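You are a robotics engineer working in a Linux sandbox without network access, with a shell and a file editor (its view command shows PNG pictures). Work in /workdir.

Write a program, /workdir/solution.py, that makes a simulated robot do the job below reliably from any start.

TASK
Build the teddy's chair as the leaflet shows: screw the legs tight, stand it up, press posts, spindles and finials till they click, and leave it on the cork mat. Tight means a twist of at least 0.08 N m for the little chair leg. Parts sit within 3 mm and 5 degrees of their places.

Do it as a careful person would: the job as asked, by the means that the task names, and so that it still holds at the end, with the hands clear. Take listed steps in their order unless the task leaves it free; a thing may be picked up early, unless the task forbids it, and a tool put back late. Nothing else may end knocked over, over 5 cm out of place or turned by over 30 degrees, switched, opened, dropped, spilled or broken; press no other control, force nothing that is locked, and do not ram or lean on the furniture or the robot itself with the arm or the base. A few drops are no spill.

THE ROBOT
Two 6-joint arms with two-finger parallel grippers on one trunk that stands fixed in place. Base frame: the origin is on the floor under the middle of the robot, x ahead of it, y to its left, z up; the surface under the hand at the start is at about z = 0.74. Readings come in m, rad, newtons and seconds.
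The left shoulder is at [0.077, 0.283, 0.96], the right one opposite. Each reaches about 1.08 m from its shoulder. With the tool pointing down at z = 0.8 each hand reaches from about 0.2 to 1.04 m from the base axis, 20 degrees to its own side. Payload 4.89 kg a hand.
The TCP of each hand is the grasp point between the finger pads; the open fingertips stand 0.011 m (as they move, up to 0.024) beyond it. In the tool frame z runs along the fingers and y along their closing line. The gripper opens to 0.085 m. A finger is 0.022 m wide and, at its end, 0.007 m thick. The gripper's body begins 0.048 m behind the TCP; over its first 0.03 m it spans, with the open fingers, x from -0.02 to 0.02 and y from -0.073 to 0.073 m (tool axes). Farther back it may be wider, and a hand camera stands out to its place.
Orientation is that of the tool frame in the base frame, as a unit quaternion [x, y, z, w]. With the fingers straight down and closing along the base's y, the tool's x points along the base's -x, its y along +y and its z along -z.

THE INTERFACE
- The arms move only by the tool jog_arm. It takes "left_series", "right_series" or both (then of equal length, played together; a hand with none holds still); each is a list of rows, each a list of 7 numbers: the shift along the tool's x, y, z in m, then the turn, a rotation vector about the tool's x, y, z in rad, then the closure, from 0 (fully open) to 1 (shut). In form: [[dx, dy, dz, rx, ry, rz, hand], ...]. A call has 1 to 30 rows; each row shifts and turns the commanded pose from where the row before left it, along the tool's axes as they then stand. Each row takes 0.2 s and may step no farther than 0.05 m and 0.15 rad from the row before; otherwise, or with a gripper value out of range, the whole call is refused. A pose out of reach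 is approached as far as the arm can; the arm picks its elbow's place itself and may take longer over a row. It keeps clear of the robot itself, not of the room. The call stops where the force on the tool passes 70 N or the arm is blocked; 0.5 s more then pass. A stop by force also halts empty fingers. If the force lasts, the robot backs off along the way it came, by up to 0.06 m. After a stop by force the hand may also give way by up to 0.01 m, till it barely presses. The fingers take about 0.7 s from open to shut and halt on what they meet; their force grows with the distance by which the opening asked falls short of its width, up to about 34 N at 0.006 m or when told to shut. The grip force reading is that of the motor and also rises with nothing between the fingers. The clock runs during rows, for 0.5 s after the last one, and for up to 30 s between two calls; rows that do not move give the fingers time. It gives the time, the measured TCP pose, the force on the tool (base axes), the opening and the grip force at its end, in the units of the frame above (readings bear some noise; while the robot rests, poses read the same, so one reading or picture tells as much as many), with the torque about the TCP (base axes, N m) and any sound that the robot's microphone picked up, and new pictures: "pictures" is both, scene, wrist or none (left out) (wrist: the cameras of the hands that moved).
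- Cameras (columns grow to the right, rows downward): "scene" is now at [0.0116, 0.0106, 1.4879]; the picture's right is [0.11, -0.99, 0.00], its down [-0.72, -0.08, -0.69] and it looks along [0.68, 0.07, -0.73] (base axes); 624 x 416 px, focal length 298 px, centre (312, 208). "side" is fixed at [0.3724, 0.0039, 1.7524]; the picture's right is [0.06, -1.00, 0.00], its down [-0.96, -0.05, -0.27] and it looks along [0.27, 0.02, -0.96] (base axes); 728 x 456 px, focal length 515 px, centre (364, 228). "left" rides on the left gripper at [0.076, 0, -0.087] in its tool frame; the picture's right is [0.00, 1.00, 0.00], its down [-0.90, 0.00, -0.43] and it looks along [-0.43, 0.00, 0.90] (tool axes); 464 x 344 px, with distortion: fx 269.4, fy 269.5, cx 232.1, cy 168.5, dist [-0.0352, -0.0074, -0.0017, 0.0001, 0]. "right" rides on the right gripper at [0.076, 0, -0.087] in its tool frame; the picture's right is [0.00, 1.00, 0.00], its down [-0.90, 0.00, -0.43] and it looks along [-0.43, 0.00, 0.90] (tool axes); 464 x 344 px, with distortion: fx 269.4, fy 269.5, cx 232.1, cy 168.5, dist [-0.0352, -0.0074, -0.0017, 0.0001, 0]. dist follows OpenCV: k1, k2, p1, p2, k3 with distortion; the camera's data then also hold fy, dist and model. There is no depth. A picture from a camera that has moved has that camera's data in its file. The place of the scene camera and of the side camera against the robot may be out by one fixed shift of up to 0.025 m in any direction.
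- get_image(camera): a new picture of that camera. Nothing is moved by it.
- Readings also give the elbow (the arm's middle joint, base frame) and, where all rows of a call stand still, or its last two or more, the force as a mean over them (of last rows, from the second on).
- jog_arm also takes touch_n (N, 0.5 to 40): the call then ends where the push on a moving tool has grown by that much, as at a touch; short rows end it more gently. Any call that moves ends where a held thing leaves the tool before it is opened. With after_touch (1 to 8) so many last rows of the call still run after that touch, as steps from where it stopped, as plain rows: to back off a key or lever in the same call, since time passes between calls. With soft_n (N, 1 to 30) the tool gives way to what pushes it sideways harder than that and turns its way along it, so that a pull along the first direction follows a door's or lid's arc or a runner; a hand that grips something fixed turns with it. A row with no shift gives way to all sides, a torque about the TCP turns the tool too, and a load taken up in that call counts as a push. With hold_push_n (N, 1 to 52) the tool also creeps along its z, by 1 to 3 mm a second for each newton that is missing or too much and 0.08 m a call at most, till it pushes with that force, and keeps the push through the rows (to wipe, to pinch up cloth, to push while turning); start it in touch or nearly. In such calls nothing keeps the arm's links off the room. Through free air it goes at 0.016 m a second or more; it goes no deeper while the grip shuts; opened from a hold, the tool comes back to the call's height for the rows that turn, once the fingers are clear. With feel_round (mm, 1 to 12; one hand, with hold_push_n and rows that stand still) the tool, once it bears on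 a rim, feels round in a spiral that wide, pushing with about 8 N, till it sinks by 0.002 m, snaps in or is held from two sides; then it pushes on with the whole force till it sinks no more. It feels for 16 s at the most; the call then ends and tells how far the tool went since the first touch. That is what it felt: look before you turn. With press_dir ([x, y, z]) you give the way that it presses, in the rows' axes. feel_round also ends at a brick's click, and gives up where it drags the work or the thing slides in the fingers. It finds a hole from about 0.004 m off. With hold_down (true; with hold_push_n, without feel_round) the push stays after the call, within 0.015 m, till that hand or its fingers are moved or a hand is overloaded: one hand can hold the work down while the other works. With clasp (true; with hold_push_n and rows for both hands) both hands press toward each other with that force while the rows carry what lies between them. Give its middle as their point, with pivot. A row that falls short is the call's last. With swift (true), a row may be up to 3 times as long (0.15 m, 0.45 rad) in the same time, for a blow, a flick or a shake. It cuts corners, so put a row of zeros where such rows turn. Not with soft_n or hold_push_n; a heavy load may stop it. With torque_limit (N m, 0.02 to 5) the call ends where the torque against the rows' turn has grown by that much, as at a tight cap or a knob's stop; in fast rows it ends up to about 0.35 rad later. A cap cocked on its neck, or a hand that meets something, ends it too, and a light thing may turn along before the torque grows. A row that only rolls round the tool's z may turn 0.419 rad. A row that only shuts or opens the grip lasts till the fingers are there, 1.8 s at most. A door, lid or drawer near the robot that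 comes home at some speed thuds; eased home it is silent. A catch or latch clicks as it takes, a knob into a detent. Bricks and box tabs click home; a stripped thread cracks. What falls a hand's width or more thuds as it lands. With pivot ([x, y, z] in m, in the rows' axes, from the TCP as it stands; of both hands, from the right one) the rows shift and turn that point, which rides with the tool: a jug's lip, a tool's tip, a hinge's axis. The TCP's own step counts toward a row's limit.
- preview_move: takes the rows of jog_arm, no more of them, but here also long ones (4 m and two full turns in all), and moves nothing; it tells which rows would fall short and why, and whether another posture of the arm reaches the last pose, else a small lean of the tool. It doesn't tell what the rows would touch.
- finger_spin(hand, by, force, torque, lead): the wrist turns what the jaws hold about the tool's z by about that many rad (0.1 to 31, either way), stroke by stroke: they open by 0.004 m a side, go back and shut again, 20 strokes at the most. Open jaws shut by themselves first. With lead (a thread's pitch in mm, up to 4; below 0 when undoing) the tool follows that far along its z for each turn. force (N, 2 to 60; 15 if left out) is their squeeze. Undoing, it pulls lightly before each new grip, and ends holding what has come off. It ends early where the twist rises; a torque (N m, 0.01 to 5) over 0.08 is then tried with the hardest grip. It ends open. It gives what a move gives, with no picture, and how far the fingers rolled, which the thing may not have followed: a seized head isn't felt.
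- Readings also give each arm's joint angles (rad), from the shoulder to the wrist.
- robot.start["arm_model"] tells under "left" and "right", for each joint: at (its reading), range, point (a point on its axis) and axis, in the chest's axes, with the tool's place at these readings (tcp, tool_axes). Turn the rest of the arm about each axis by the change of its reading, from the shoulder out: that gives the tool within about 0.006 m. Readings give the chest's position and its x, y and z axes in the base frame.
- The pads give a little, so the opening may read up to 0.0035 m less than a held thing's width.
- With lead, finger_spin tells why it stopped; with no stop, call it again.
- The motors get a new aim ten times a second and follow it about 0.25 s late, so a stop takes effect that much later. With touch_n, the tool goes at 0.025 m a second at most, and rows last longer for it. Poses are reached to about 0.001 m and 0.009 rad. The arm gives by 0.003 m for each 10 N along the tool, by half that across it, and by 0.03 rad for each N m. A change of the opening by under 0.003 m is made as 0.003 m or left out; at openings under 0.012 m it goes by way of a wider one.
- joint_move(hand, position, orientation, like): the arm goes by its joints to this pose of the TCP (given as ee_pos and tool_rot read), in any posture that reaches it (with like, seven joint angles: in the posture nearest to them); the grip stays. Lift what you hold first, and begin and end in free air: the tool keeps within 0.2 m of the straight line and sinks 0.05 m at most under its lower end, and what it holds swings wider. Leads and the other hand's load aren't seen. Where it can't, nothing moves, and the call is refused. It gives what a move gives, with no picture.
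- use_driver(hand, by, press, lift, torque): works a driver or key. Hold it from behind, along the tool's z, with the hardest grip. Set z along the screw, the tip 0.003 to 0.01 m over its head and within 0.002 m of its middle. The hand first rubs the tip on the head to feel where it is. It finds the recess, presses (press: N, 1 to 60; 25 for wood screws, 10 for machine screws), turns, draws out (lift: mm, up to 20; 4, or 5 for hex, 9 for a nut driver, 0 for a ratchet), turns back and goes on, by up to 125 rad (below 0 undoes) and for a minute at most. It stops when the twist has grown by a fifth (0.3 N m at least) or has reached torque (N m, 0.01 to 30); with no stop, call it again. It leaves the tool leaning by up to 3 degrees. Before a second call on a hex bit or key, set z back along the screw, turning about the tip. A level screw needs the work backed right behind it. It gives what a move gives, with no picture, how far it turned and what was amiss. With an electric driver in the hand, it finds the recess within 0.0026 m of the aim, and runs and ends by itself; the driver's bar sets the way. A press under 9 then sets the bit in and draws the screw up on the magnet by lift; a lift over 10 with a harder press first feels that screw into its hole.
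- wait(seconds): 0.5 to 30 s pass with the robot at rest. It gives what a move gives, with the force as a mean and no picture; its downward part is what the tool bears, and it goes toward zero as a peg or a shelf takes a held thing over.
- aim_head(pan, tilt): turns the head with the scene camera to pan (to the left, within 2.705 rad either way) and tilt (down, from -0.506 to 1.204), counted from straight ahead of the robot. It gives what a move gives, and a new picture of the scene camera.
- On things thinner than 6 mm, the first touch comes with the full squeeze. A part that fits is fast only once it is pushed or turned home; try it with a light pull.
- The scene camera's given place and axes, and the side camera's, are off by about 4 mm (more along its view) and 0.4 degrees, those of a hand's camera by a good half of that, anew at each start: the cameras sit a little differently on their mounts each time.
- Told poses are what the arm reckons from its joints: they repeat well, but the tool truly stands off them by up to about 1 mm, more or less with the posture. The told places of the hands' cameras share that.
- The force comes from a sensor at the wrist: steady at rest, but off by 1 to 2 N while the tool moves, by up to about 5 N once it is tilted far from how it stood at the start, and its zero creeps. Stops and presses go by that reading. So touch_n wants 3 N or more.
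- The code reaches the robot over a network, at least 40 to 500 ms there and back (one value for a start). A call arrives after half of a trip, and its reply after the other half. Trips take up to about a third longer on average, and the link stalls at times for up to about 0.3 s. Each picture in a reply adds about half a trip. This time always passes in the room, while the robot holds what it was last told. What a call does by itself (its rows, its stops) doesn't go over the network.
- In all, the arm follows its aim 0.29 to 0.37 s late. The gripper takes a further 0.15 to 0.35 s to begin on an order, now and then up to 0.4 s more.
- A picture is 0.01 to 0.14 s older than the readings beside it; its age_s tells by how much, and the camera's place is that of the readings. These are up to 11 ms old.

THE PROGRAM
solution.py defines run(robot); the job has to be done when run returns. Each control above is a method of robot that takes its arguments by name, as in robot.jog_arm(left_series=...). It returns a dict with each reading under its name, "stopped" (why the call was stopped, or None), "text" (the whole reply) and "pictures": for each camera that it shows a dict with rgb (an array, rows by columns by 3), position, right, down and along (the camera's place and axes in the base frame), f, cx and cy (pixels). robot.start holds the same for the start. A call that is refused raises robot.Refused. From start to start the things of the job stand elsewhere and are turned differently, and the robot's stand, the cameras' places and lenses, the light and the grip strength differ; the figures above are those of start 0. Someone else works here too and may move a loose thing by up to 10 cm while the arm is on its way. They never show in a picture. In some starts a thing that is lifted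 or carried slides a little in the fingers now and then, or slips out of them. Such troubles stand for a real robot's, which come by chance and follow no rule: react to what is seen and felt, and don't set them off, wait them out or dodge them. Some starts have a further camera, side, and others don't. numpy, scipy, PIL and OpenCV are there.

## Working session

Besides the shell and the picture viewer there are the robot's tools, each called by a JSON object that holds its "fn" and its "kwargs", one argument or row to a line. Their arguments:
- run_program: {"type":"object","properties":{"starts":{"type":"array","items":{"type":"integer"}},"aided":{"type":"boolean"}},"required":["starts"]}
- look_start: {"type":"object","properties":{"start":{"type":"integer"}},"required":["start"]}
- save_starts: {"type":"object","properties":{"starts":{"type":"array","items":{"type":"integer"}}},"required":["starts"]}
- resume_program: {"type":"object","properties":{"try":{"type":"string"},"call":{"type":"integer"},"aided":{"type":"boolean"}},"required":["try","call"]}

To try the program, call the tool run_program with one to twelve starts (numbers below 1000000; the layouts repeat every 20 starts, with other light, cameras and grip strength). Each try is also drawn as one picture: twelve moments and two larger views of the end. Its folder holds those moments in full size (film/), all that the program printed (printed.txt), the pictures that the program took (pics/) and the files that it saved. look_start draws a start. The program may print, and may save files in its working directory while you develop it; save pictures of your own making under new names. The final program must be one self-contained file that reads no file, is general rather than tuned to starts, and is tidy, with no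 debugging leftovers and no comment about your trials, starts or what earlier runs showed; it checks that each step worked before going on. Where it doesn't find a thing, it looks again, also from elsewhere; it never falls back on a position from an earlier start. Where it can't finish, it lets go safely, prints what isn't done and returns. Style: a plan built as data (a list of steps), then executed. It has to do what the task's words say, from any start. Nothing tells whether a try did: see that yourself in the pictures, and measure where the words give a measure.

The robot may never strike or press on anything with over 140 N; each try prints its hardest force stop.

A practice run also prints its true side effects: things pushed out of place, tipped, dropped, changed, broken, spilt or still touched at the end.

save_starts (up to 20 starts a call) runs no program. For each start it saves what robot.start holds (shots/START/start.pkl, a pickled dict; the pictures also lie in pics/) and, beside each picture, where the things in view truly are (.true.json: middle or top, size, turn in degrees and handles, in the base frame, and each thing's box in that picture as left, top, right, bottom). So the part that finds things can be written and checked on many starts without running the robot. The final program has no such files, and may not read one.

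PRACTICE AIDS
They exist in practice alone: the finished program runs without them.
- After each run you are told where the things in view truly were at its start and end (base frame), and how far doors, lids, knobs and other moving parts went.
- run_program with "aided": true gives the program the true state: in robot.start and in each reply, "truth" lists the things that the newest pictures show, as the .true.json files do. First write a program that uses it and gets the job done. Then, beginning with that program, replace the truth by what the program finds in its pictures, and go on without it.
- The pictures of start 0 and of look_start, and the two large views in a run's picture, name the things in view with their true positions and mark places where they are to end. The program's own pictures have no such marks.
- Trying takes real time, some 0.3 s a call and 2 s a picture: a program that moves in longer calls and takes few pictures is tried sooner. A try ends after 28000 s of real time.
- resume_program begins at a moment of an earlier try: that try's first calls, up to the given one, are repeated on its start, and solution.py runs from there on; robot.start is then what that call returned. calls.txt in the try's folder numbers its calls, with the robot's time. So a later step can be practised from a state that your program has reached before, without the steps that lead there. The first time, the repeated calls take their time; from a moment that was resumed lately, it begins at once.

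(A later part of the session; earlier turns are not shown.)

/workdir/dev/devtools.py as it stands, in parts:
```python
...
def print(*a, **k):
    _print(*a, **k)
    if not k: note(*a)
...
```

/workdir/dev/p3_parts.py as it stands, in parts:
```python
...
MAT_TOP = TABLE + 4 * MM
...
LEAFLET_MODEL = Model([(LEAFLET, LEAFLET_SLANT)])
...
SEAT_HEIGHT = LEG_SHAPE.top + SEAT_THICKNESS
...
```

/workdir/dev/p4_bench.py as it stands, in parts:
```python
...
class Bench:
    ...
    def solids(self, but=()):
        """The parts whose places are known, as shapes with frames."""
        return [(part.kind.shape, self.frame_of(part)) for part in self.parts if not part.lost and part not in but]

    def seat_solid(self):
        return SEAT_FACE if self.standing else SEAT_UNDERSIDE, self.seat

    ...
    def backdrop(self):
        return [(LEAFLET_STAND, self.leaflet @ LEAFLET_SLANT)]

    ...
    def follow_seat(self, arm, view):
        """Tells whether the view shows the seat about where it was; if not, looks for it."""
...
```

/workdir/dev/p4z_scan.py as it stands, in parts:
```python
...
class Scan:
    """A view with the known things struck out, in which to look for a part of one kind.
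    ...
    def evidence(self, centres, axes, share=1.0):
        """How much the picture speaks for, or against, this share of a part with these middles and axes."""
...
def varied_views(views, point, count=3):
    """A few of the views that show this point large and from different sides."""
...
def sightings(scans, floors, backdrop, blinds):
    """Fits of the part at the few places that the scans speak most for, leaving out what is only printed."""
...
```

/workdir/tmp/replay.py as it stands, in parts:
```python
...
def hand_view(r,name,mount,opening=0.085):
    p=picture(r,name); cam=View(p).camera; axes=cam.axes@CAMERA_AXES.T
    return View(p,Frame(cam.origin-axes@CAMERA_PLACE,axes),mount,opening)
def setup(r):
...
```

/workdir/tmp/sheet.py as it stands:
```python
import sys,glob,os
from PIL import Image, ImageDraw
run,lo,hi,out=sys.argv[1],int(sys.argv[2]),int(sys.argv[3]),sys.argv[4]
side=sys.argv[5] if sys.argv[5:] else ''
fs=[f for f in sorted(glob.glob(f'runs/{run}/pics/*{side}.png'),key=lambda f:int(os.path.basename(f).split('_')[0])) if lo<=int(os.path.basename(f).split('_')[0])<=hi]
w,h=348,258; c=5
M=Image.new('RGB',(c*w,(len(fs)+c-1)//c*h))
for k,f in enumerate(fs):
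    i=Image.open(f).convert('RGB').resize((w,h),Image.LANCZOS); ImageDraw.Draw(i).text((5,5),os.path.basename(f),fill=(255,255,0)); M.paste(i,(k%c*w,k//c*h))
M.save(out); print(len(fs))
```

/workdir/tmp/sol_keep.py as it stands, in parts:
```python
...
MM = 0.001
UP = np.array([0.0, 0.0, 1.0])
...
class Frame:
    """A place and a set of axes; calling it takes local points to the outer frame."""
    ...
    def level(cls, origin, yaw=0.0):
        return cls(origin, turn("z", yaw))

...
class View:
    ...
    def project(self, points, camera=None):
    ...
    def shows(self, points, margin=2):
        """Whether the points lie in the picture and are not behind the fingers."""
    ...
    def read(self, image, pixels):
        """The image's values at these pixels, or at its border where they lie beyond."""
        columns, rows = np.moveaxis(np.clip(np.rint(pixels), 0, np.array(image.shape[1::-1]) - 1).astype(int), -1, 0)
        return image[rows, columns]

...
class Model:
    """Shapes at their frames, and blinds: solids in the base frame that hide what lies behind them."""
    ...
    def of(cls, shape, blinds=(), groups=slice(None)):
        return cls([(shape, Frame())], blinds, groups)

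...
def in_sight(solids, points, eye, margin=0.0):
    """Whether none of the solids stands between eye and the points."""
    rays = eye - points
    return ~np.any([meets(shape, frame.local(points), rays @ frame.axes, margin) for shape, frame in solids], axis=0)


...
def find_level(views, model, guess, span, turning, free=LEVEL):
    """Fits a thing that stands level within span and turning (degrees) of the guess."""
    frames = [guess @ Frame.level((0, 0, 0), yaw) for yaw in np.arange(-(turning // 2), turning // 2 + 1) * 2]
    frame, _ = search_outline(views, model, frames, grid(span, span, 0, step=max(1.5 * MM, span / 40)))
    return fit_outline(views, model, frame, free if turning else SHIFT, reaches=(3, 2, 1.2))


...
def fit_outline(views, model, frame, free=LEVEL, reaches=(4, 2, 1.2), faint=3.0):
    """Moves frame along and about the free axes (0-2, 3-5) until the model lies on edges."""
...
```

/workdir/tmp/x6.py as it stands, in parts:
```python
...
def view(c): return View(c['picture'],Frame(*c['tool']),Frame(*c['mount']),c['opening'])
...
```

```bash
cd /workdir && cat dev/p4z_scan.py dev/p5z_mover.py
```

```text
# ---------------------------------------------------------------- spotting a part in pictures

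NEUTRAL = 0.2

# Where a part may be: its middle, the way along it, and the evidence for that.
Lead = namedtuple("Lead", "evidence centre lengthwise")


class Scan:
    """A view with the known things struck out, in which to look for a part of one kind.

    The turned parts are paler than what they lie on, and the flat ones redder.
    """

    def __init__(self, view, kind, parts, seat, floors, backdrop):
        self.view, self.kind, self.seat, self.eye = view, kind, seat, view.camera.origin
        drop = (self.eye[2] - TABLE) / np.maximum(-view.all_rays[..., 2], 0.05)
        self.range = np.percentile(drop[view.clear], 30)
        blur = max(1.0, 0.4 / self.range)
        glow = cv2.GaussianBlur(np.log(view.rgb + 16) @ ([0.5, 0, 0.5] if kind.round else [1.6, 0, -0.6]), (0, 0), blur)
        self.slope = (np.gradient(glow, axis=1) + 1j * np.gradient(glow, axis=0)) * blur
        ground = self.eye + drop[..., None] * view.all_rays
        margin, printed = ([(shape, frame @ Frame(mm(x, 0, 0))) for shape, frame in backdrop] for x in (6, 50))
        self.free = view.clear & in_sight(parts, ground, self.eye, MM) & in_sight(printed, ground, self.eye, 8 * MM)
        struck = np.uint8(~self.free)
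        for shape, frame in (seat, *floors, *backdrop, *margin):
            for depth in (0, shape.top - shape.bottom):
                rim = np.rint(view.project(frame(shape.rim - UP * depth))).astype(np.int32)
                cv2.polylines(struck, [rim], True, 1, 3)
        self.struck = struck > 0
        self.near = (ground[..., 0] > min(frame.origin[0] for _, frame in floors) - 0.27) & (ground[..., 0] < 1.2)
        table = self.free & (np.abs(ground[..., 0] - seat[1].origin[0]) < 0.2) & (np.abs(ground[..., 1]) < 0.62)
        table &= in_sight([seat, *floors], ground, self.eye, 5 * MM)
        blue, green = (tint - np.median(tint[table if table.any() else view.clear])
                       for tint in tints(cv2.GaussianBlur(view.rgb, (0, 0), 0.8)))
        if kind.round:
            self.wood = (blue > -0.2) & (blue < 0.42) & (np.abs(green) < 0.2)
        else:
            self.wood = (blue < -0.2) & (green < -0.08)

    @staticmethod
    def flank(slope, struck, inward):
        """How much a slope looks like the part's edge, given the way into the part: 0 to 1."""
        rise = np.maximum((slope * np.conj(inward)).real, 0)
        return np.where(struck, NEUTRAL, rise ** 4 / (np.abs(slope) ** 2 + 0.02 ** 2) ** 2)

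    @cached_property
    def bars(self):
        """Pairs of rays through places where wood lies between two parallel edges."""
        height, width = self.struck.shape
        side, ball = int(np.hypot(height, width)), self.kind is FINIAL
        ratings = []
        for degrees in range(0, 180, 5):
            onto = cv2.getRotationMatrix2D((width / 2, height / 2), degrees, 1)
            onto[:, 2] += (side - width) / 2, (side - height) / 2
            layers = [self.flank(self.slope, self.struck, way * np.exp(1j * np.radians(degrees))) for way in (1j, -1j)]
            layers = cv2.warpAffine(np.dstack([*layers, self.wood & self.free]).astype(np.float32), onto, (side, side))
            rating = []
            for scale in self.view.focal[0] / self.range * 1.2 ** np.arange(-2, 4):
                length = int((0.1 if ball else 0.35) * self.kind.length * scale) * 2 + 1
                upper, lower, wood = cv2.split(cv2.blur(layers, (length, 1)))
                half = int(round(self.kind.girth * scale))
                rating.append(np.minimum(np.roll(upper, half, 0), np.roll(lower, -half, 0)) * wood)
            ratings.append(cv2.warpAffine(np.max(rating, axis=0), cv2.invertAffineTransform(onto), (width, height)))
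        rating = (np.mean(ratings, axis=0) if ball else np.max(ratings, axis=0)) * self.near
        bars = []
        while len(bars) < 4 and rating.max() > 0.22:
            row, column = np.unravel_index(np.argmax(rating), rating.shape)
            angle = np.radians(5 * np.argmax([layer[row, column] for layer in ratings]))
            run = np.array([np.cos(angle), np.sin(angle)])
            bars.append(self.view.rays([column, row] + np.outer((0, 10), run)))
            reach = self.view.focal[0] / self.range * np.array([self.kind.length / 2, 2 * self.kind.girth])
            cv2.ellipse(rating, (int(column), int(row)), reach.astype(int).tolist(), np.degrees(angle), 0, 360, 0, -1)
        return bars

    def evidence(self, centres, axes, share=1.0):
        """How much the picture speaks for, or against, this share of a part with these middles and axes."""
        view, kind = self.view, self.kind
        rays = unit(centres - self.eye)
        steps = np.linspace(-0.45, 0.45, 12) * kind.length * share
        if kind is FINIAL:
            angles = np.linspace(0, np.pi, len(steps), endpoint=False)[:, None]
            first = unit(np.cross(rays, view.camera.axes[:, 1]))[:, None]
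            axes, steps = first * np.cos(angles) + np.cross(rays[:, None], first) * np.sin(angles), 0 * steps
        else:
            axes = axes[:, None]
        points = centres[:, None] + steps[:, None] * axes
        across = np.cross(axes, rays[:, None])
        middle, *flanks = (view.project(points + side * kind.girth * unit(across)) for side in (0, 1, -1))
        sides = [self.flank(view.read(self.slope, flank), view.read(self.struck, flank),
                            np.exp(1j * np.angle((middle - flank) @ [1, 1j]))) for flank in flanks]
        seen = view.read(self.free, middle) * in_sight([self.seat], points, self.eye) * np.linalg.norm(across, axis=-1)
        count = np.maximum(seen.sum(axis=1), 1e-3)
        left, right, wood = (np.sum(seen * values, axis=1) / count for values in (*sides, view.read(self.wood, middle)))
        return (np.sqrt(left * right) * wood - NEUTRAL) * seen.mean(axis=1)


def follow_bar(scans, source, bar, floors):
    """The likeliest place of a part that one scan shows as this bar."""
    kind, (ray, beside) = source.kind, bar
    heights = np.arange(TABLE + 4 * MM, source.seat[1].origin[2] + 0.1, 3 * MM)
    leans = np.radians([0] if kind is FINIAL else np.arange(-80, 81, 5))
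    sideways = unit(beside - (beside @ ray) * ray)
    centres = np.repeat(source.eye + np.outer((heights - source.eye[2]) / min(ray[2], -0.05), ray), len(leans), axis=0)
    axes = np.tile(np.outer(np.cos(leans), sideways) + np.outer(np.sin(leans), ray), (len(heights), 1))

    def best(centres, axes, share):
        ends = centres[:, None] + np.linspace(-0.5, 0.5, 5)[:, None] * share * kind.length * axes[:, None]
        gap = np.min([shape.distance(frame.local(ends)) for shape, frame in floors], axis=(0, 2)) - kind.girth
        evidence = sum(scan.evidence(centres, axes, share) for scan in scans)
        evidence -= np.clip(gap / 0.15, 0, 0.2) + np.maximum(-gap - 8 * MM, 0) / 0.02 + 0.05 * np.abs(axes[:, 2])
        k = np.argmax(evidence)
        return Lead(evidence[k], centres[k], axes[k])

    lead = best(centres, axes, 0.6)
    for _ in range(2):
        shifts = np.outer(np.linspace(-0.35, 0.35, 29) * kind.length, lead.lengthwise)
        lead = best(lead.centre + shifts, np.tile(lead.lengthwise, (len(shifts), 1)), 1.0)
        steps = grid(1, 1, 1, step=1)
        shifts, turns = np.repeat(steps, len(steps), axis=0), np.tile(steps, (len(steps), 1))
        lead = best(lead.centre + 1.2 * MM * shifts, unit(lead.lengthwise + 0.03 * turns), 1.0)
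    if kind is FINIAL:
        return lead._replace(lengthwise=UP)
    beyond = lead.centre + np.outer((-0.8, 0.8), kind.length * lead.lengthwise)
    going_on = sum(scan.evidence(beyond, np.tile(lead.lengthwise, (2, 1)), 0.4) for scan in scans)
    return lead._replace(evidence=lead.evidence - max(*going_on, 0))


def fit_freely(views, kind, frame, blinds):
    """Fits a part that lies about where this frame puts it, trying the attitudes that look alike."""
    model, free = Model.of(kind.shape, blinds), range(5 if kind.round else 6)
    shifts = grid(*(2 * MM + 0.1 * kind.length * kind.lengthwise), step=2 * MM)

    def shifted(guess):
        return search_outline(views, model, [guess], shifts @ guess.axes.T)

    fits = []
    for found, _ in sorted((shifted(frame @ attitude) for attitude in kind.attitudes), key=lambda pair: -pair[1])[:4]:
        found, _ = shifted(fit_outline(views, model, found, free, (3, 2)).frame)
        fit = fit_outline(views, model, found, free, (3, 2, 1.5, 1.2))
        fits.append((rate_outline(views, model, fit.frame, np.zeros((1, 3)))[0] + fit.share, fit))
    log("freely", [(round(float(r), 2), round(float(f.share), 2)) for r, f in fits])
    return max(fits, key=lambda rated: rated[0])[1]


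def varied_views(views, point, count=3):
    """A few of the views that show this point large and from different sides."""
    rays = {view: unit(point - view.camera.origin) for view in views}
    chosen = [min(views, key=lambda view: view.pixel_size(point))]
    while len(chosen) < min(count, len(views)):
        chosen.append(max(views, key=lambda view: min(np.linalg.norm(rays[view] - rays[other]) for other in chosen)
                          / view.pixel_size(point) ** 2))
    return chosen


def sightings(scans, floors, backdrop, blinds):
    """Fits of the part at the few places that the scans speak most for, leaving out what is only printed."""
    kind, fits = scans[0].kind, []
    leads = sorted((follow_bar(scans, scan, bar, floors) for scan in scans for bar in scan.bars),
                   key=lambda lead: -lead.evidence)
    while leads and leads[0].evidence > 0.05 and len(fits) < 4:
        lead = leads[0]
        leads = [other for other in leads if np.linalg.norm(other.centre - lead.centre) > 25 * MM]
        views = [scan.view for scan in scans if scan.evidence(lead.centre[None], lead.lengthwise[None])[0] > 0.05]
        if views and clearance(backdrop, lead.centre) > kind.girth / 2:
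            frame = kind.along(lead.centre, lead.lengthwise)
            fits.append(fit_freely(varied_views(views, lead.centre), kind, frame, blinds))
            log("lead", round(lead.evidence, 2), lead.centre / MM, lead.lengthwise, len(views), round(fits[-1].share, 2))
    return fits


# ---------------------------------------------------------------- carrying the chair

class Mover(Finder):
    """Takes the chair by one of its parts and sets it down elsewhere."""

    def lift_chair(self, arm, height):
        if not arm.has_chair:
            arm.has_chair, arm.held = True, arm.tool.inverse() @ self.seat
        arm.slide(UP * height, 5 * MM)
        log("lifted", arm.reading("force"), arm.reading("ft_torque")); truth()

    def lower_chair(self, arm, place):
        """Lowers the chair, which hangs a little over this place, until it rests."""
        check(arm.lower_to((place @ arm.held.inverse()).origin[2] - 12 * MM, pace=2 * MM), "the chair found no rest")
        log("down", (arm.tool @ arm.held).origin / MM - place.origin / MM); truth()
        self.seat = place

    def carry_chair(self, arm, place, height=30 * MM):
        self.lift_chair(arm, height)
        arm.move(place.raised(height) @ arm.held.inverse(), pace=10 * MM, swing=0.05)
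        self.lower_chair(arm, place)

    def release_chair(self, arm):
        arm.has_chair = False
        arm.grip(arm.opening + 20 * MM)
        arm.back_off(90 * MM)

    def handles(self):
        """Grips on the back posts, in the seat's frame: from above, or aslant where the rail covers them."""
        members, grips = self.parts_on_seat(), []
        for post in (part for part in members if part.kind is BACK_POST):
            outward = np.degrees(np.arctan2(*post.home.origin[1::-1]))
            if any(part.kind is RAIL for part in members):
                others = [(part.kind.shape, part.home) for part in members if part is not post]
                slanted = (Frame(post.home(mm(0, 0, 90)), pointing_down(outward + side, 60)).backed(12 * MM)
                           for side in (90, -90, 125, -125))
                grips += [grip for grip in slanted if hand_fits(others, grip, BACK_POST.width + 10 * MM)]
            else:
                grips += [Frame(post.home(mm(0, 0, 120)), pointing_down(outward + side)) for side in (90, -90)]
        return grips

    def take_chair(self, arm, place):
        """Grips the standing chair so that this hand can carry it to the place."""
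        grips = [grip for grip in self.handles()
                 if arm.reaches(self.seat @ grip) and arm.reaches(place.raised(30 * MM) @ grip)]
        check(grips, "the chair offers the hand nothing to lift it by")
        grip = max(grips, key=lambda grip: arm.sign * self.seat(grip.origin)[1]
                   - 0.1 * MM * abs(arm.posture(self.seat @ grip).twist))
        arm.aim_opening(BACK_POST.width + 14 * MM)
        view = self.look_from(arm, arm.within_reach((self.seat @ grip).backed(70 * MM)))
        check(self.follow_seat(arm, view), "the chair has moved")
        arm.move(arm.within_reach((self.seat @ grip).backed(52 * MM)), pace=0.02)
        check(not arm.creep_to(self.seat @ grip, touch=3), "something is in the way of the hand")
        arm.settle(self.seat @ grip)
        check(abs(arm.grip(0) - BACK_POST.width) < 2.5 * MM, "the hand did not get a good hold of the chair")

    def draw_chair_aside(self, points):
        """Moves the chair as far from these points as there is room for, and keeps hold of it."""
        feet = np.concatenate([LEG.line() + leg.home.origin for leg in self.parts[:4]])
        chair = self.seat(np.r_[OTHER_FACE(feet), SEAT_FACE.rim])
        solids = self.floors()[2:] + self.backdrop() + self.solids([p for p in self.parts if p.fitted or p.stray])
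        shifts = [shift for shift in grid(0.08, 0.2, 0, step=0.01)
                  if np.min(chair[:len(feet), 0]) + shift[0] > self.mat.origin[0] - 0.16
                  and clearance(solids, chair + np.linspace(0.5, 1, 3)[:, None, None] * shift) > 18 * MM]

        def merit(shift):
            room = SEAT_FACE.distance(self.seat.local(points - shift) * [1, 1, 0] - UP * MM)
            return np.minimum(room, 0.08).mean() + 0.02 * abs(shift[1]) - 0.05 * np.linalg.norm(shift)

        shift = max(shifts, key=merit, default=np.zeros(3))
        arm = self.left if shift[1] > 0 else self.right
        log("aside", shift / MM)
        self.take_chair(arm, self.seat.shifted(shift))
        self.carry_chair(arm, self.seat.shifted(shift))

    def border(self, chair, shifts=np.zeros((1, 3))):
        """How far within the mat's edge the feet of the standing chair are, so shifted."""
        feet = self.mat.local(chair(LEG_HOLES * [1, 1, 0] - UP * SEAT_HEIGHT) + shifts[:, None])[..., :2]
        return (MAT_SIZE / 2 - np.abs(feet)).min(axis=(1, 2))

    def standing_place(self):
        """Where on the mat the arms reach the standing chair for what is left to do, its back toward the robot."""
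        parts = [part for part in self.parts[4:] if not part.fitted or part.kind is BACK_POST]
        shifts, places = grid(60 * MM, 60 * MM, 0, step=5 * MM), []
        for yaw in range(145, 190, 5):
            chair = Frame.level(self.mat.origin + UP * SEAT_HEIGHT, yaw)
            spare = np.min([self.arms[part.tray].spare_reach(
                chair(part.home.origin) + UP * (part.kind.hold + part.kind.lead + 22 * MM) + shifts)
                for part in parts], axis=0)
            merit = self.border(chair, shifts) + 3 * np.minimum(spare - 14 * MM, 0) - abs(yaw - 165) * 0.2 * MM
            places.append((merit.max(), chair.shifted(shifts[np.argmax(merit)])))
        return max(places, key=lambda place: place[0])[1]

    def find_place(self):
        """Looks for the mat anew, as someone may have moved it, and chooses the chair's place on it."""
        arm, model = self.nearest_arm(), Model.of(MAT, [self.seat_solid(), *self.solids()])
        for swing in (0, -40, 40):
            views = [self.look_about(arm, place) for place in itertools.islice(self.lookouts(arm, swing), 2)]
            fit = find_level(views, model, self.mat, 110 * MM, 24)
            log("mat", round(fit.share, 2), fit.frame, self.mat)
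            if fit.share > 0.42:
                self.mat = fit.frame
                break
        self.place = self.standing_place()

    def is_in_place(self):
        return (self.seat.distance_to(self.place) < 30 * MM and self.seat.angle_to(self.place) < 15
                and self.border(self.seat)[0] > min(8 * MM, self.border(self.place)[0] - 4 * MM))

    def put_chair_back(self):
        """Returns the standing chair to its place on the mat, if it is off it and can be lifted."""
        arm = self.chair_holder()
        if not arm:
            if not self.standing or self.is_in_place() or not self.handles():
                return
            self.find_place()
            if self.is_in_place():
                return
            arm = self.nearest_arm()
            self.take_chair(arm, self.place)
        self.park(self.other(arm))
        self.carry_chair(arm, self.place)
        self.release_chair(arm)
```

```bash
cd /workdir && python3 - <<'EOF'
from PIL import Image, ImageDraw
names='341_right 355_right 372_right 374_right 385_right 387_right 390_right 395_right 401_right 494_right 496_right 535_right'.split()
w,h=464,344;c=4
M=Image.new('RGB',(c*w,3*h))
for k,n in enumerate(names):
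    i=Image.open(f'runs/056_start69/pics/{n}.png').convert('RGB'); ImageDraw.Draw(i).text((5,5),n,fill=(255,255,0)); M.paste(i,(k%c*w,k//c*h))
M.save('tmp/a.png')
EOF
sed -n 338,404p runs/056_start69/calls.txt | tr '\n' ';'
```

```text
338 825.6 s jog_arm;339 832.9 s jog_arm;340 834.2 s jog_arm;341 835.2 s jog_arm;342 838.0 s jog_arm;343 839.2 s jog_arm;344 840.7 s jog_arm;345 844.3 s jog_arm;346 845.4 s jog_arm;347 847.4 s wait;348 849.1 s wait;349 850.8 s jog_arm;350 854.0 s jog_arm;351 856.3 s jog_arm;352 857.3 s jog_arm;353 860.9 s jog_arm;354 864.8 s jog_arm;355 865.9 s jog_arm;356 868.6 s jog_arm;357 869.7 s jog_arm;358 871.6 s jog_arm;359 872.7 s jog_arm;360 874.4 s jog_arm;361 875.5 s jog_arm;362 878.0 s jog_arm;363 879.1 s jog_arm;364 881.0 s jog_arm;365 882.1 s jog_arm;366 884.2 s jog_arm;367 888.1 s jog_arm;368 889.1 s jog_arm;369 891.9 s jog_arm;370 892.9 s jog_arm;371 894.9 s jog_arm;372 895.9 s jog_arm;373 897.7 s jog_arm;374 898.7 s jog_arm;375 901.3 s jog_arm;376 902.3 s jog_arm;377 904.3 s jog_arm;378 905.3 s jog_arm;379 940.1 s jog_arm;380 941.1 s jog_arm;381 944.5 s jog_arm;382 945.5 s jog_arm;383 951.1 s jog_arm;384 952.2 s jog_arm;385 957.9 s jog_arm;386 959.0 s jog_arm;387 961.0 s wait;388 962.7 s wait;389 964.3 s jog_arm;390 967.6 s jog_arm;391 970.0 s jog_arm;392 971.0 s jog_arm;393 974.7 s jog_arm;394 978.6 s jog_arm;395 980.5 s jog_arm;396 983.3 s jog_arm;397 984.3 s jog_arm;398 987.0 s jog_arm;399 988.1 s jog_arm;400 989.8 s jog_arm;401 990.9 s jog_arm;402 992.8 s jog_arm;403 993.9 s jog_arm;404 996.6 s jog_arm;
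```

View /workdir/tmp/a.png

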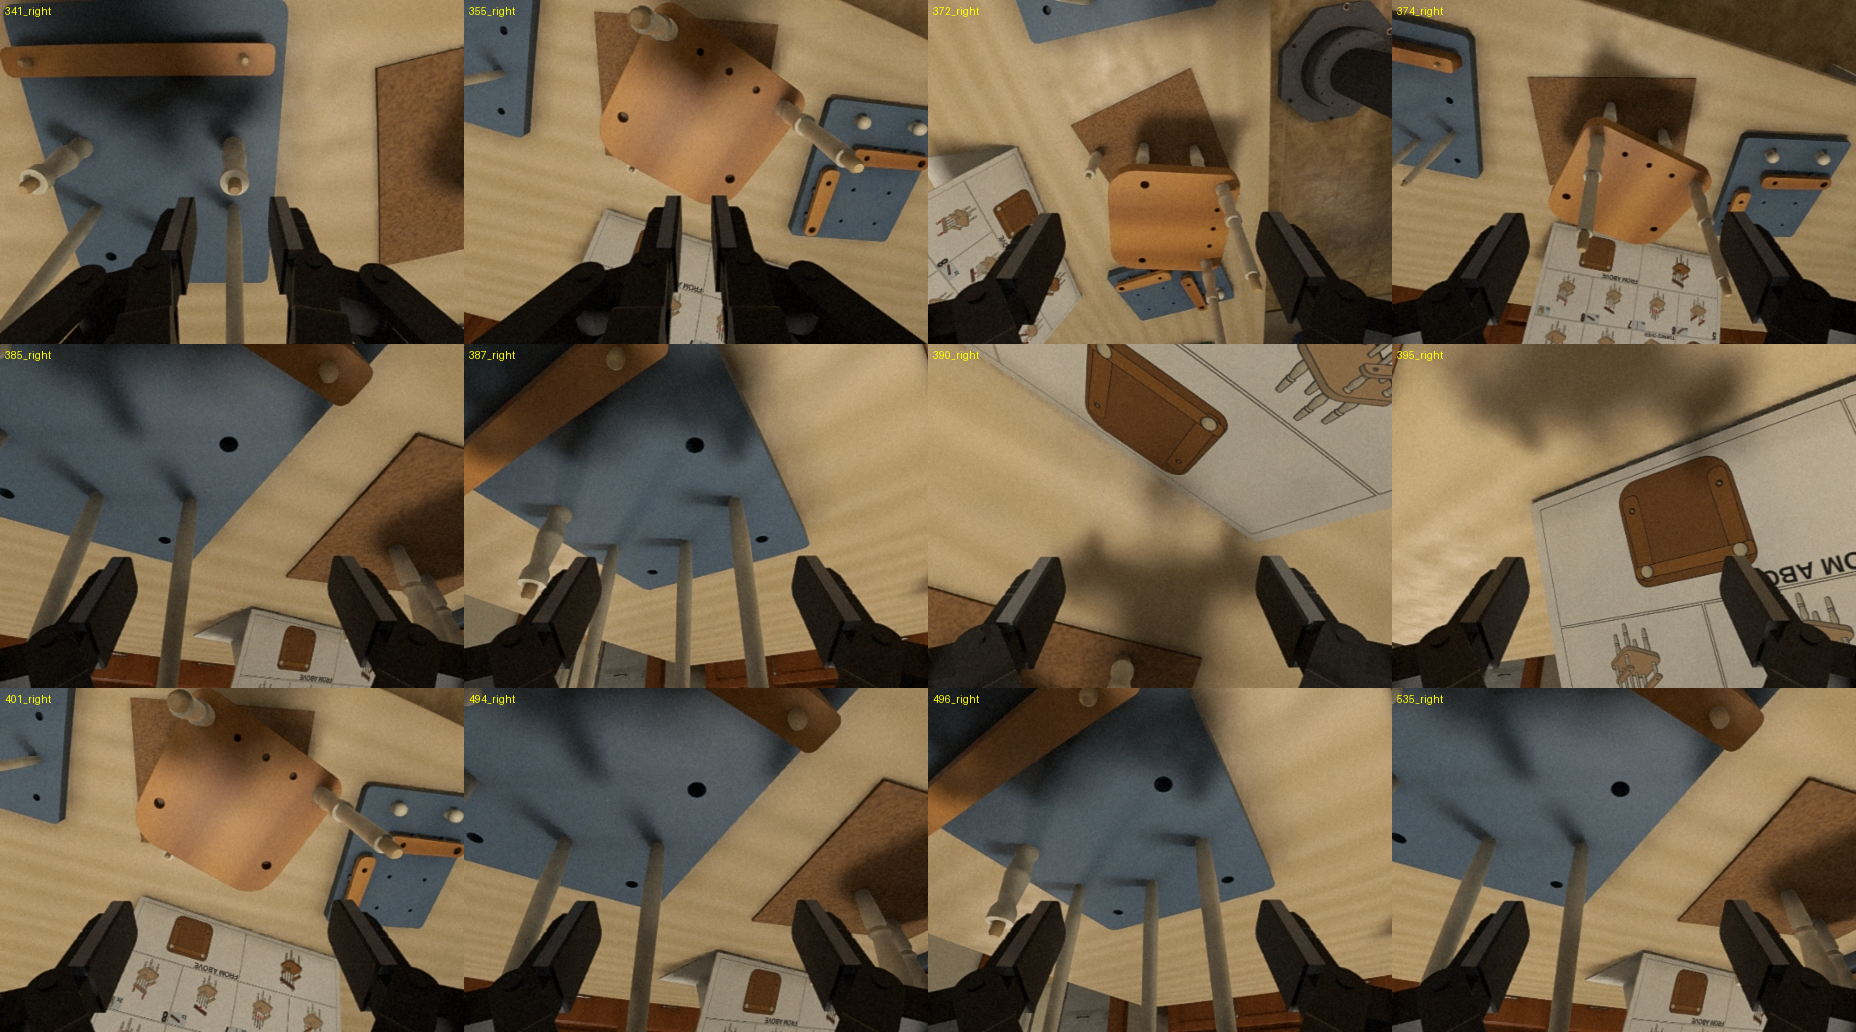

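```bash
cd /workdir && cat > tmp/y1.py <<'EOF'
exec(open('/workdir/tmp/replay.py').read())
def true_part(*a): pass
def trace(*a): pass
r='056_start69'
j=setup(r); j.standing=True; j.seat=Frame.level([0.702,-0.07,MAT_TOP+SEAT_HEIGHT],166)
for p in j.parts[:6]: p.fitted=True
part=j.parts[6]; part.stray=Frame([0.8,-0.1,0.9]); part.lost=True
print(j.follow_seat(j.right,hand_view(r,'355_right',j.right.mount,0.03)), j.seat)
TRUE=Frame([0.811,-0.129,0.756])
def hunt(names):
    views=[hand_view(r,n,j.arms[n.split('_')[1]].mount) for n in names]
    j.leaflet = find_level(views, LEAFLET_MODEL, j.leaflet, 30 * MM, 4).frame
    kind, seat, floors, others = part.kind, j.seat_solid(), j.floors(), j.solids([part])
    blinds = [seat, *others, *floors[2:]]
    scans = [Scan(view, kind, others, seat, floors[1:], j.backdrop()) for view in views]
    c=TRUE(kind.shape.centre)
    for n,s in zip(names,scans):
        px=s.view.project(c)
        print(n,'px',px.round(),'shows',s.view.shows(c),'free',s.view.read(s.free,px),'wood',s.view.read(s.wood,px),'ev',s.evidence(c[None],UP[None]).round(2),'bars',[s.view.project(s.eye+b[0]).round().tolist() for b in s.bars])
    print(fit_outline(varied_views([v for v in views if v.shows(c) and in_sight(blinds,c,v.camera.origin,-MM)],c),Model.of(kind.shape,blinds),TRUE,range(5)))
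    fits = sightings(scans, [seat, *floors], j.backdrop(), blinds)
    print([(round(f.share,2),f.frame) for f in fits])
    return scans
if __name__=='__main__':
  hunt('358_left 360_left 362_left 364_left 367_left 369_left 372_right 374_right 376_right 378_right 380_right 382_right'.split())
  hunt('405_left 407_left 409_left 411_left 413_left 415_left 418_right 420_right 422_right 424_right 426_right 428_right'.split())
  hunt('446_left 448_left 450_left 453_left 455_left 457_left 460_right 462_right 464_right 466_right 468_right 470_right'.split())
EOF
timeout 550 python3 tmp/y1.py 2>&1 | cut -c1-260 | grep -v "^freely" | tail -70
```

```text
survey [688. -84. 750.] mm, yaw 15.00, tilt 0.00 {'left': [728. 240. 760.] mm, yaw 12.00, tilt 0.00, 'right': [ 712. -396.  760.] mm, yaw -0.00, tilt 0.00} [0.95 0.62 0.7 ]
find seat [(np.float64(0.98), np.float64(0.96)), (np.float64(0.88), np.float64(0.8)), (np.float64(0.46), np.float64(0.61)), (np.float64(0.53), np.float64(0.66))] [707.3 -90.1 765.6] mm, yaw 14.77, tilt 0.00 [688. -84. 762.] mm, yaw 15.00, tilt 0.00
calib right 20 [-1.86 -0.43  5.01] [-0.04  0.19  0.02] [0.13 0.28 0.5 ]
mat Fit(frame=[709.1 -89.  744. ] mm, yaw 14.72, tilt 0.00, share=np.float64(0.6853766617429837), shares=array([0.69])) [708.4 -89.2 762. ] mm, yaw 14.80, tilt 0.00
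leaflet [957.4  30.3 740. ] mm, yaw -4.03, tilt 0.00
tray right Fit(frame=[ 720.8 -404.7  760. ] mm, yaw 0.45, tilt 0.00, share=np.float64(0.9375), shares=array([0.94]))
find seat [(np.float64(0.99), np.float64(0.98)), (np.float64(0.84), np.float64(0.73)), (np.float64(0.41), np.float64(0.66)), (np.float64(0.38), np.float64(0.6))] [707.6 -91.  757.2] mm, yaw 14.22, tilt 0.00 [708.4 -89.2 762. ] mm, yaw 14.80, tilt 0.00
calib left 20 [ 2.21  0.36 -2.88] [-0.2   0.16  0.09] [0.07 0.2  0.31]
mat Fit(frame=[707.6 -89.2 744. ] mm, yaw 14.16, tilt 0.00, share=np.float64(0.7126099706744868), shares=array([0.71])) [707.6 -89.1 762. ] mm, yaw 14.19, tilt 0.00
leaflet [958.5  42.7 740. ] mm, yaw -4.24, tilt 0.00
tray left Fit(frame=[743.4 236.6 760. ] mm, yaw 12.12, tilt 0.00, share=np.float64(0.975), shares=array([0.97]))
seat 0.87 0.84 [703.3 -70.3 887. ] mm, yaw 166.42, tilt 0.00 [-1.33 -0.06  0.  ]
True [703.3 -70.3 887. ] mm, yaw 166.42, tilt 0.00
358_left px [279. 220.] shows True free True wood False ev [-0.] bars [[64.0, 33.0], [65.0, 50.0], [63.0, 16.0], [97.0, 33.0]]
360_left px [214. 204.] shows True free True wood False ev [-0.] bars [[45.0, 57.0], [25.0, 68.0]]
362_left px [ 25. 185.] shows True free True wood False ev [-0.01] bars [[199.0, 270.0]]
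364_left px [ 95. 237.] shows False free False wood True ev [-0.] bars [[240.0, 313.0], [267.0, 312.0], [163.0, 303.0], [150.0, 15.0]]
367_left px [-51.  41.] shows False free False wood True ev [-0.] bars [[23.0, 129.0], [179.0, 138.0], [76.0, 132.0]]
369_left px [-95. 184.] shows False free False wood True ev [-0.] bars []
372_right px [165. 164.] shows True free True wood True ev [-0.08] bars [[399.0, 62.0], [394.0, 80.0], [382.0, 33.0], [366.0, 64.0]]
374_right px [184. 193.] shows True free False wood False ev [-0.] bars [[452.0, 69.0]]
376_right px [385. 199.] shows True free True wood True ev [-0.04] bars [[386.0, 194.0], [409.0, 197.0]]
378_right px [312. 251.] shows True free True wood True ev [-0.03] bars [[321.0, 21.0], [328.0, 314.0], [71.0, 34.0], [439.0, 22.0]]
380_right px [446.  53.] shows True free True wood True ev [-0.06] bars [[422.0, 140.0], [13.0, 190.0], [450.0, 141.0]]
382_right px [514. 196.] shows False free False wood False ev [-0.] bars []
Fit(frame=[ 810.6 -129.1  757.6] mm, yaw 0.01, tilt 2.15, share=np.float64(0.8255813953488372), shares=array([0.83]))
lead 0.21 [949.42 -99.21 765.  ] [-0.08 -0.85  0.53] 3 0.64
lead 0.09 [971.62 117.84 768.26] [0.1  0.99 0.12] 2 0.61
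[(np.float64(0.64), [952.5 -73.5 745.4] mm, yaw -101.39, tilt 55.95), (np.float64(0.61), [968.3 129.5 762.4] mm, yaw 82.19, tilt 97.12)]
405_left px [321. 179.] shows True free True wood True ev [0.04] bars [[83.0, 131.0], [63.0, 134.0], [323.0, 175.0], [88.0, 124.0]]
407_left px [261. 202.] shows True free False wood False ev [-0.] bars [[305.0, 205.0], [440.0, 136.0], [172.0, 314.0]]
409_left px [109. 295.] shows False free False wood True ev [-0.] bars [[82.0, 27.0], [58.0, 40.0], [287.0, 258.0], [119.0, 29.0]]
411_left px [190. 296.] shows True free True wood False ev [-0.] bars [[154.0, 32.0], [147.0, 39.0], [255.0, 327.0], [108.0, 96.0]]
413_left px [ 20. 202.] shows True free True wood True ev [-0.1] bars [[191.0, 168.0], [174.0, 184.0], [200.0, 168.0], [26.0, 201.0]]
415_left px [ 28. 356.] shows False free False wood True ev [-0.] bars [[45.0, 53.0], [41.0, 67.0], [77.0, 50.0], [26.0, 79.0]]
418_right px [166. 119.] shows True free True wood True ev [0.03] bars [[353.0, 156.0], [373.0, 159.0], [305.0, 179.0], [354.0, 147.0]]
420_right px [156. 159.] shows True free True wood True ev [0.] bars [[197.0, 268.0], [325.0, 333.0], [172.0, 211.0], [177.0, 254.0]]
422_right px [307. 276.] shows True free True wood True ev [-0.06] bars [[400.0, 55.0], [407.0, 66.0], [419.0, 75.0], [393.0, 105.0]]
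424_right px [226. 276.] shows True free True wood True ev [-0.05] bars [[363.0, 105.0], [189.0, 327.0], [302.0, 53.0], [354.0, 89.0]]
426_right px [410. 185.] shows True free True wood True ev [-0.04] bars [[276.0, 255.0], [258.0, 240.0], [418.0, 188.0]]
428_right px [396. 345.] shows False free False wood True ev [-0.] bars [[442.0, 99.0], [408.0, 81.0], [409.0, 99.0], [449.0, 114.0]]
Fit(frame=[ 811.7 -129.4  756.3] mm, yaw 0.00, tilt 1.30, share=np.float64(0.5971563981042654), shares=array([0.6]))
lead 0.23 [1129.73 -122.12  744.17] [0.08 0.99 0.12] 1 0.76
[(np.float64(0.76), [1132.1 -103.1  741. ] mm, yaw 90.27, tilt 95.34)]
446_left px [218. 229.] shows True free False wood True ev [-0.] bars [[252.0, 243.0], [385.0, 198.0], [395.0, 194.0]]
448_left px [175. 186.] shows True free False wood False ev [-0.] bars [[276.0, 266.0], [433.0, 108.0], [163.0, 211.0]]
450_left px [27. 31.] shows True free True wood False ev [-0.02] bars [[12.0, 124.0], [46.0, 153.0]]
453_left px [ 56. 127.] shows True free True wood False ev [-0.] bars [[307.0, 30.0], [304.0, 44.0], [293.0, 152.0], [151.0, 305.0]]
455_left px [  34. -204.] shows False free False wood False ev [-0.] bars [[190.0, 107.0], [201.0, 124.0], [85.0, 19.0], [168.0, 96.0]]
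457_left px [-94. -71.] shows False free False wood True ev [-0.] bars [[13.0, 135.0]]
460_right px [191. 195.] shows True free True wood False ev [-0.] bars [[240.0, 289.0], [259.0, 301.0], [164.0, 237.0], [189.0, 252.0]]
462_right px [227. 206.] shows True free True wood False ev [-0.] bars []
464_right px [399.  84.] shows True free True wood True ev [-0.06] bars [[452.0, 141.0], [177.0, 11.0], [127.0, 19.0], [414.0, 71.0]]
466_right px [370. 173.] shows True free True wood True ev [-0.02] bars [[167.0, 45.0], [189.0, 22.0]]
468_right px [ 349. -100.] shows False free False wood True ev [-0.] bars [[370.0, 37.0]]
470_right px [514. -16.] shows False free False wood False ev [-0.] bars [[178.0, 310.0], [238.0, 317.0], [119.0, 56.0], [188.0, 298.0]]
Fit(frame=[ 812.  -125.3  751.8] mm, yaw 0.06, tilt 3.94, share=np.float64(0.7941176470588235), shares=array([0.79]))
lead 0.11 [ 905.61 -893.98  750.19] [ 0.51 -0.85  0.14] 1 0.5
[(np.float64(0.5), [ 887.4 -864.9  752.4] mm, yaw -63.26, tilt 77.07)]
```

```bash
cd /workdir && ls runs/056_start78/pics/*.png | xargs -n1 basename | sed 's/.png//' | sort -n | head -50 | tr '\n' ' '; sed -n 92,150p runs/056_start78/calls.txt | tr '\n' ';'; ls runs/056_start78/film; python3 tmp/sheet.py 056_start78 90 185 tmp/b.png left
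```

```text
000_left 000_right 000_scene 000_side 003_scene 006_right 009_right 011_right 014_right 017_right 019_right 022_right 026_left 029_left 031_left 034_left 037_left 039_left 042_left 044_left 053_left 101_left 112_left 120_left 138_right 141_left 144_left 146_left 148_left 150_left 153_left 156_right 158_right 161_right 163_right 165_right 167_right 170_right 175_right 182_right 185_left 187_left 190_left 192_left 194_left 196_left 199_right 202_right 204_right 206_right 92 230.4 s jog_arm;93 232.3 s jog_arm;94 239.3 s jog_arm;95 240.6 s jog_arm;96 241.7 s jog_arm;97 243.1 s jog_arm;98 247.5 s jog_arm;99 249.1 s jog_arm;100 251.2 s jog_arm;101 252.7 s jog_arm;102 256.8 s jog_arm;103 258.6 s wait;104 260.4 s wait;105 263.4 s jog_arm;106 265.2 s wait;107 267.0 s wait;108 268.9 s jog_arm;109 272.9 s jog_arm;110 277.1 s jog_arm;111 279.0 s jog_arm;112 283.1 s jog_arm;113 287.1 s jog_arm;114 289.0 s jog_arm;115 291.9 s jog_arm;116 293.0 s jog_arm;117 295.7 s jog_arm;118 296.8 s jog_arm;119 298.6 s jog_arm;120 299.7 s jog_arm;121 301.9 s jog_arm;122 303.0 s jog_arm;123 305.9 s jog_arm;124 307.8 s jog_arm;125 310.9 s jog_arm;126 314.6 s jog_arm;127 316.6 s jog_arm;128 319.4 s jog_arm;129 320.5 s jog_arm;130 323.1 s jog_arm;131 324.2 s jog_arm;132 326.1 s jog_arm;133 327.2 s jog_arm;134 329.4 s jog_arm;135 330.5 s jog_arm;136 332.5 s jog_arm;137 333.6 s jog_arm;138 360.7 s jog_arm;139 361.8 s jog_arm;140 365.4 s jog_arm;141 367.1 s jog_arm;142 368.6 s jog_arm;143 372.5 s jog_arm;144 373.6 s jog_arm;145 375.8 s wait;146 377.6 s wait;147 379.3 s jog_arm;148 381.4 s jog_arm;149 386.6 s jog_arm;150 387.8 s jog_arm;00_0s.png
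01_50s.png
02_115s.png
03_165s.png
04_273s.png
05_402s.png
06_644s.png
07_896s.png
08_1105s.png
09_1320s.png
10_1626s.png
11_1856s.png
10
```

View /workdir/tmp/b.png

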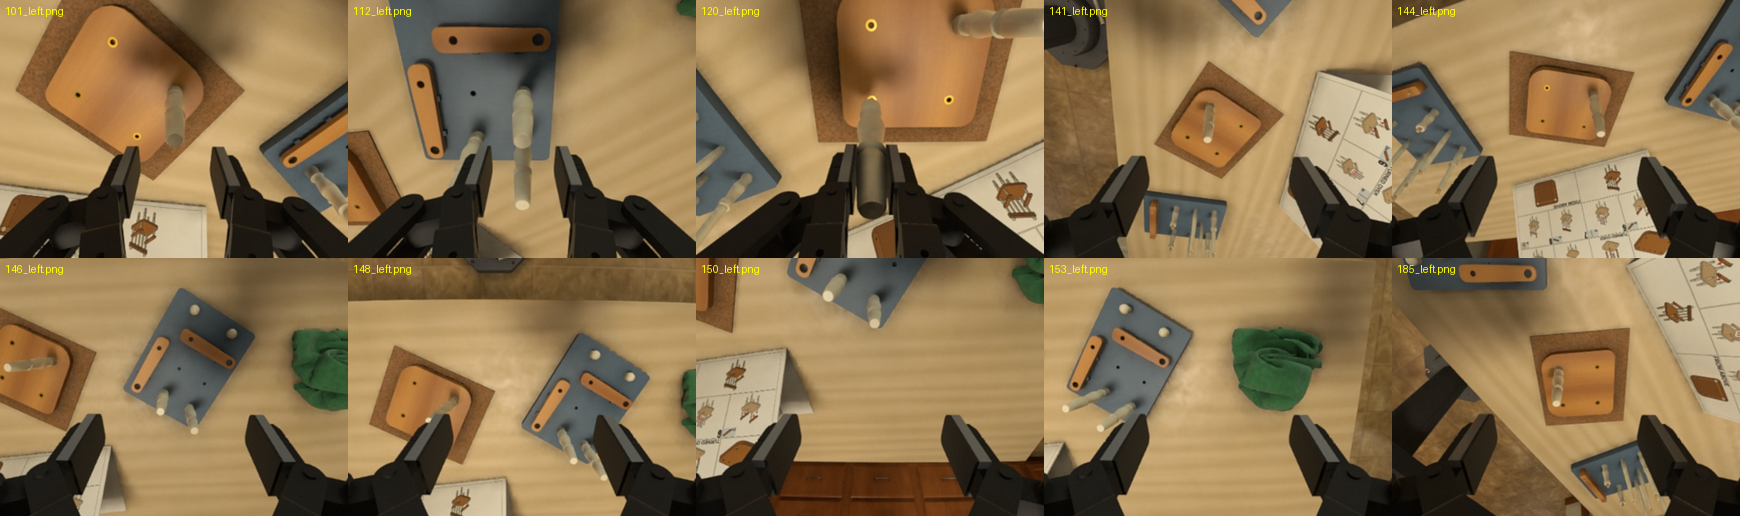

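```bash
cd /workdir && for s in 69 70 77 78 79; do wc -l runs/056_start$s/calls.txt; tail -1 runs/056_start$s/calls.txt; ls runs/056_start$s/pics/*.png | xargs -n1 basename | sort -n | tail -1; done; ls -la --time-style=full-iso runs/056_start78 | head; cat runs/056_start78/pics/120_left.json | head -c 900; echo; sed -n 1,140p runs/056_start78/calls.txt | awk '{printf "%s:%s%s ", $1,$2,($4=="jog_arm"?"":"("$4")")}'
```

```text
1025 runs/056_start69/calls.txt
1025 2859.1 s jog_arm
1091_right.png
540 runs/056_start70/calls.txt
540 1279.1 s jog_arm
595_right.png
561 runs/056_start77/calls.txt
561 1290.4 s jog_arm
617_right.png
689 runs/056_start78/calls.txt
689 1856.2 s jog_arm
744_left.png
533 runs/056_start79/calls.txt
533 1118.4 s jog_arm
585_left.png
total 1784
drwxr-xr-x   4 agent agent    4096 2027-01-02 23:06:56.387547162 +0000 .
drwxr-xr-x 149 agent agent    4096 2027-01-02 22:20:35.755445532 +0000 ..
-rw-r--r--   1 agent agent   13865 1970-01-01 00:00:00.000000000 +0000 calls.txt
drwxr-xr-x   2 agent agent    4096 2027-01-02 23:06:56.171547154 +0000 film
-rw-r--r--   1 agent agent 1635448 1970-01-01 00:00:00.000000000 +0000 film.png
drwxr-xr-x   2 agent agent   20480 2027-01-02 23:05:45.097754744 +0000 pics
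-rw-r--r--   1 agent agent    1203 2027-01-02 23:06:00.927545135 +0000 printed.txt
-rw-r--r--   1 agent agent  127808 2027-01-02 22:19:31.438286827 +0000 solution.py
{"position": [0.7046, -0.0829, 1.002], "right": [0.4297, 0.903, -0.0033], "down": [0.8147, -0.386, 0.4327], "along": [0.3895, -0.1886, -0.9015], "f": 269.4, "cx": 232.1, "cy": 168.5, "fy": 269.5, "dist": [-0.0352, -0.0074, -0.0017, 0.0001, 0], "model": "radial", "age_s": 0.051}
1:2.6 2:4.7 3:6.0(aim_head) 4:12.1 5:13.1 6:23.2 7:24.2 8:26.8 9:27.9 10:32.1 11:33.2 12:37.5 13:38.6 14:41.1 15:42.3 16:49.7 17:50.8 18:53.9 19:58.4 20:60.3 21:70.5 22:71.5 23:74.2 24:75.3 25:79.4 26:80.5 27:84.7 28:85.8 29:88.4 30:89.5 31:96.5 32:97.6 33:100.3 34:101.4 35:102.7 36:107.2 37:108.9 38:110.8 39:115.4 40:116.5 41:117.8 42:122.9 43:124.0 44:125.1 45:126.2 46:127.3 47:128.4 48:129.5 49:130.6 50:131.7 51:134.4 52:136.9 53:138.8 54:142.7 55:143.8 56:145.3 57:149.4 58:151.3 59:155.2 60:156.3 61:157.4 62:159.1 63:163.2 64:165.1 65:169.0 66:170.1 67:171.2 68:172.7 69:176.8 70:178.7 71:182.6 72:183.7 73:184.8 74:186.3 75:192.5 76:194.2 77:196.0 78:201.9 79:203.0 80:204.4 81:208.9 82:210.6 83:212.1 84:213.3 85:215.5 86:217.0 87:218.9 88:221.8 89:222.9 90:224.2 91:228.7 92:230.4 93:232.3 94:239.3 95:240.6 96:241.7 97:243.1 98:247.5 99:249.1 100:251.2 101:252.7 102:256.8 103:258.6(wait) 104:260.4(wait) 105:263.4 106:265.2(wait) 107:267.0(wait) 108:268.9 109:272.9 110:277.1 111:279.0 112:283.1 113:287.1 114:289.0 115:291.9 116:293.0 117:295.7 118:296.8 119:298.6 120:299.7 121:301.9 122:303.0 123:305.9 124:307.8 125:310.9 126:314.6 127:316.6 128:319.4 129:320.5 130:323.1 131:324.2 132:326.1 133:327.2 134:329.4 135:330.5 136:332.5 137:333.6 138:360.7 139:361.8 140:365.4 
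```

```bash
cd /workdir && sed -n 280,340p runs/056_start69/calls.txt | awk '{printf "%s:%s%s ", $1,$2,($4=="jog_arm"?"":"("$4")")}'; echo; grep -n "def " dev/p4_bench.py; sed -n '/def skyline/,/def survey/p' dev/p4_bench.py
```

```text
280:679.1 281:680.2 282:681.5 283:686.8 284:687.8 285:688.9 286:689.9 287:693.6 288:695.7 289:697.7 290:699.0 291:700.0 292:701.4 293:703.1 294:707.1 295:708.2 296:709.4 297:713.3 298:714.3 299:715.3 300:717.1 301:718.9 302:723.9 303:725.6(wait) 304:727.4(wait) 305:728.8 306:731.0 307:734.3 308:735.3 309:739.0 310:742.7 311:744.6 312:747.5 313:748.5 314:750.9 315:751.9 316:753.7 317:754.7 318:757.0 319:758.1 320:760.2 321:761.2 322:763.5 323:766.4 324:767.4 325:770.1 326:771.2 327:773.7 328:774.8 329:776.5 330:777.6 331:779.7 332:780.8 333:783.6 334:785.5 335:817.8 336:818.9 337:824.6 338:825.6 339:832.9 340:834.2 
8:def shows_seat(fit):
13:def fit_tipped(view, model, guess):
23:    def __init__(self, robot):
31:    def other(self, arm):
34:    def holder_of(self, part):
37:    def frame_of(self, part):
45:    def parts_on_seat(self):
48:    def solids(self, but=()):
52:    def seat_solid(self):
55:    def floors(self):
58:    def backdrop(self):
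61:    def front(self):
65:    def chair_model(self):
70:    def skyline(self):
75:    def clear_height(self, arm):
84:    def spare_spot(self, arm):
88:    def park(self, arm):
98:    def go(self, arm, target):
102:    def look_from(self, arm, place):
106:    def low_route(self, arm, target, bow):
122:    def carry(self, arm, target):
130:    def survey(self):
155:    def view_seat(self, arm, aside=0):
159:    def find_seat(self, arm):
178:    def see_stance(self, arm, view):
187:    def calibrate(self, side):
204:        def unpack(values):
208:        def misses(values):
226:    def find_tray(self, side):
242:    def follow_seat(self, arm, view):
    def skyline(self):
        """The height of the highest thing that stands on the table."""
        return max(self.seat.origin[2], *(part.kind.extent(self.frame_of(part))[1] for part in self.parts
                                          if not part.lost and not self.holder_of(part)))

    def clear_height(self, arm):
        """The height at which the hand and its load pass over everything, even if trouble has swung the load."""
        below = [FINGER_REACH]
        if arm.load:
            below.append(arm.load.kind.length * bool(arm.misses))
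            below += [-arm.load.kind.extent(Frame(axes=axes) @ arm.held)[0]
                      for axes in (arm.tool.axes, pointing_down())]
        return self.skyline() + max(below) + 20 * MM

    def spare_spot(self, arm):
        """A free place on the table, beside this hand's tray."""
        return (self.trays[arm.side] @ Frame(mm(-10, arm.sign * 180, 0))).at_height(TABLE)

    def park(self, arm):
        """Gets a hand out of the way; with a part in it, it stays over the table."""
        if arm.load:
            spot = self.spare_spot(arm).at_height(self.clear_height(arm)).origin
            place, height = arm.within_reach(Frame(spot, pointing_down(arm.bearing(spot)))), 0.0
        else:
            place, height = Frame([0.5, arm.sign * 0.5, PARKING_HEIGHT], pointing_down()), PARKING_HEIGHT
        if not arm.has_chair and not arm.is_at(place):
            arm.travel(place, max(height, self.clear_height(arm) if self.seat else 0))

    def go(self, arm, target):
        self.park(self.other(arm))
        arm.travel(target, self.clear_height(arm))

    def look_from(self, arm, place):
        self.go(arm, place)
        return arm.look()

    def low_route(self, arm, target, bow):
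        """A bowed way to the target on which the hand and its load just pass over everything."""
        kind, solids = arm.load.kind, [*self.floors(), *self.backdrop(), self.seat_solid(), *self.solids([arm.load])]
        load, girth = arm.held(kind.line()), np.median(kind.shape.half) + 18 * MM
        stations = arm.route(target, bow)
        apart = np.abs(np.subtract.outer(*[np.arange(len(stations))] * 2))
        for _ in range(2):
            hands, radii = zip(*(arm.balls(station, arm.opening) for station in stations))
            loads = np.array([station(load) for station in stations]) - UP * (kind.slack - girth)
            heights = [station.origin[2] for station in stations] + lift_needed(
                solids, np.concatenate([hands, loads], axis=1), np.r_[radii[0] + 12 * MM, [girth] * len(load)])
            heights[[0, -1]] = np.maximum(heights[[0, -1]], [arm.tool.origin[2], target.origin[2]])
            heights = np.max(heights - apart * 38 * MM, axis=1)
            stations = [arm.within_reach(station.at_height(height)) for station, height in zip(stations, heights)]
        return stations

    def carry(self, arm, target):
        """Takes the load there no higher than need be, so that it does not fall far if it slips."""
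        self.park(self.other(arm))
        route = min((self.low_route(arm, target, bow) for bow in mm(0, 45, -45, 90)),
                    key=lambda stations: sum(station.origin[2] - TABLE - arm.load.kind.hold for station in stations))
        log("carry", len(route), [int(s.origin[2] / MM) for s in route], round((route[len(route) // 2].origin[0] - (route[0].origin[0] + route[-1].origin[0]) / 2) / MM))
        arm.move(*route, target)

    def survey(self):
```

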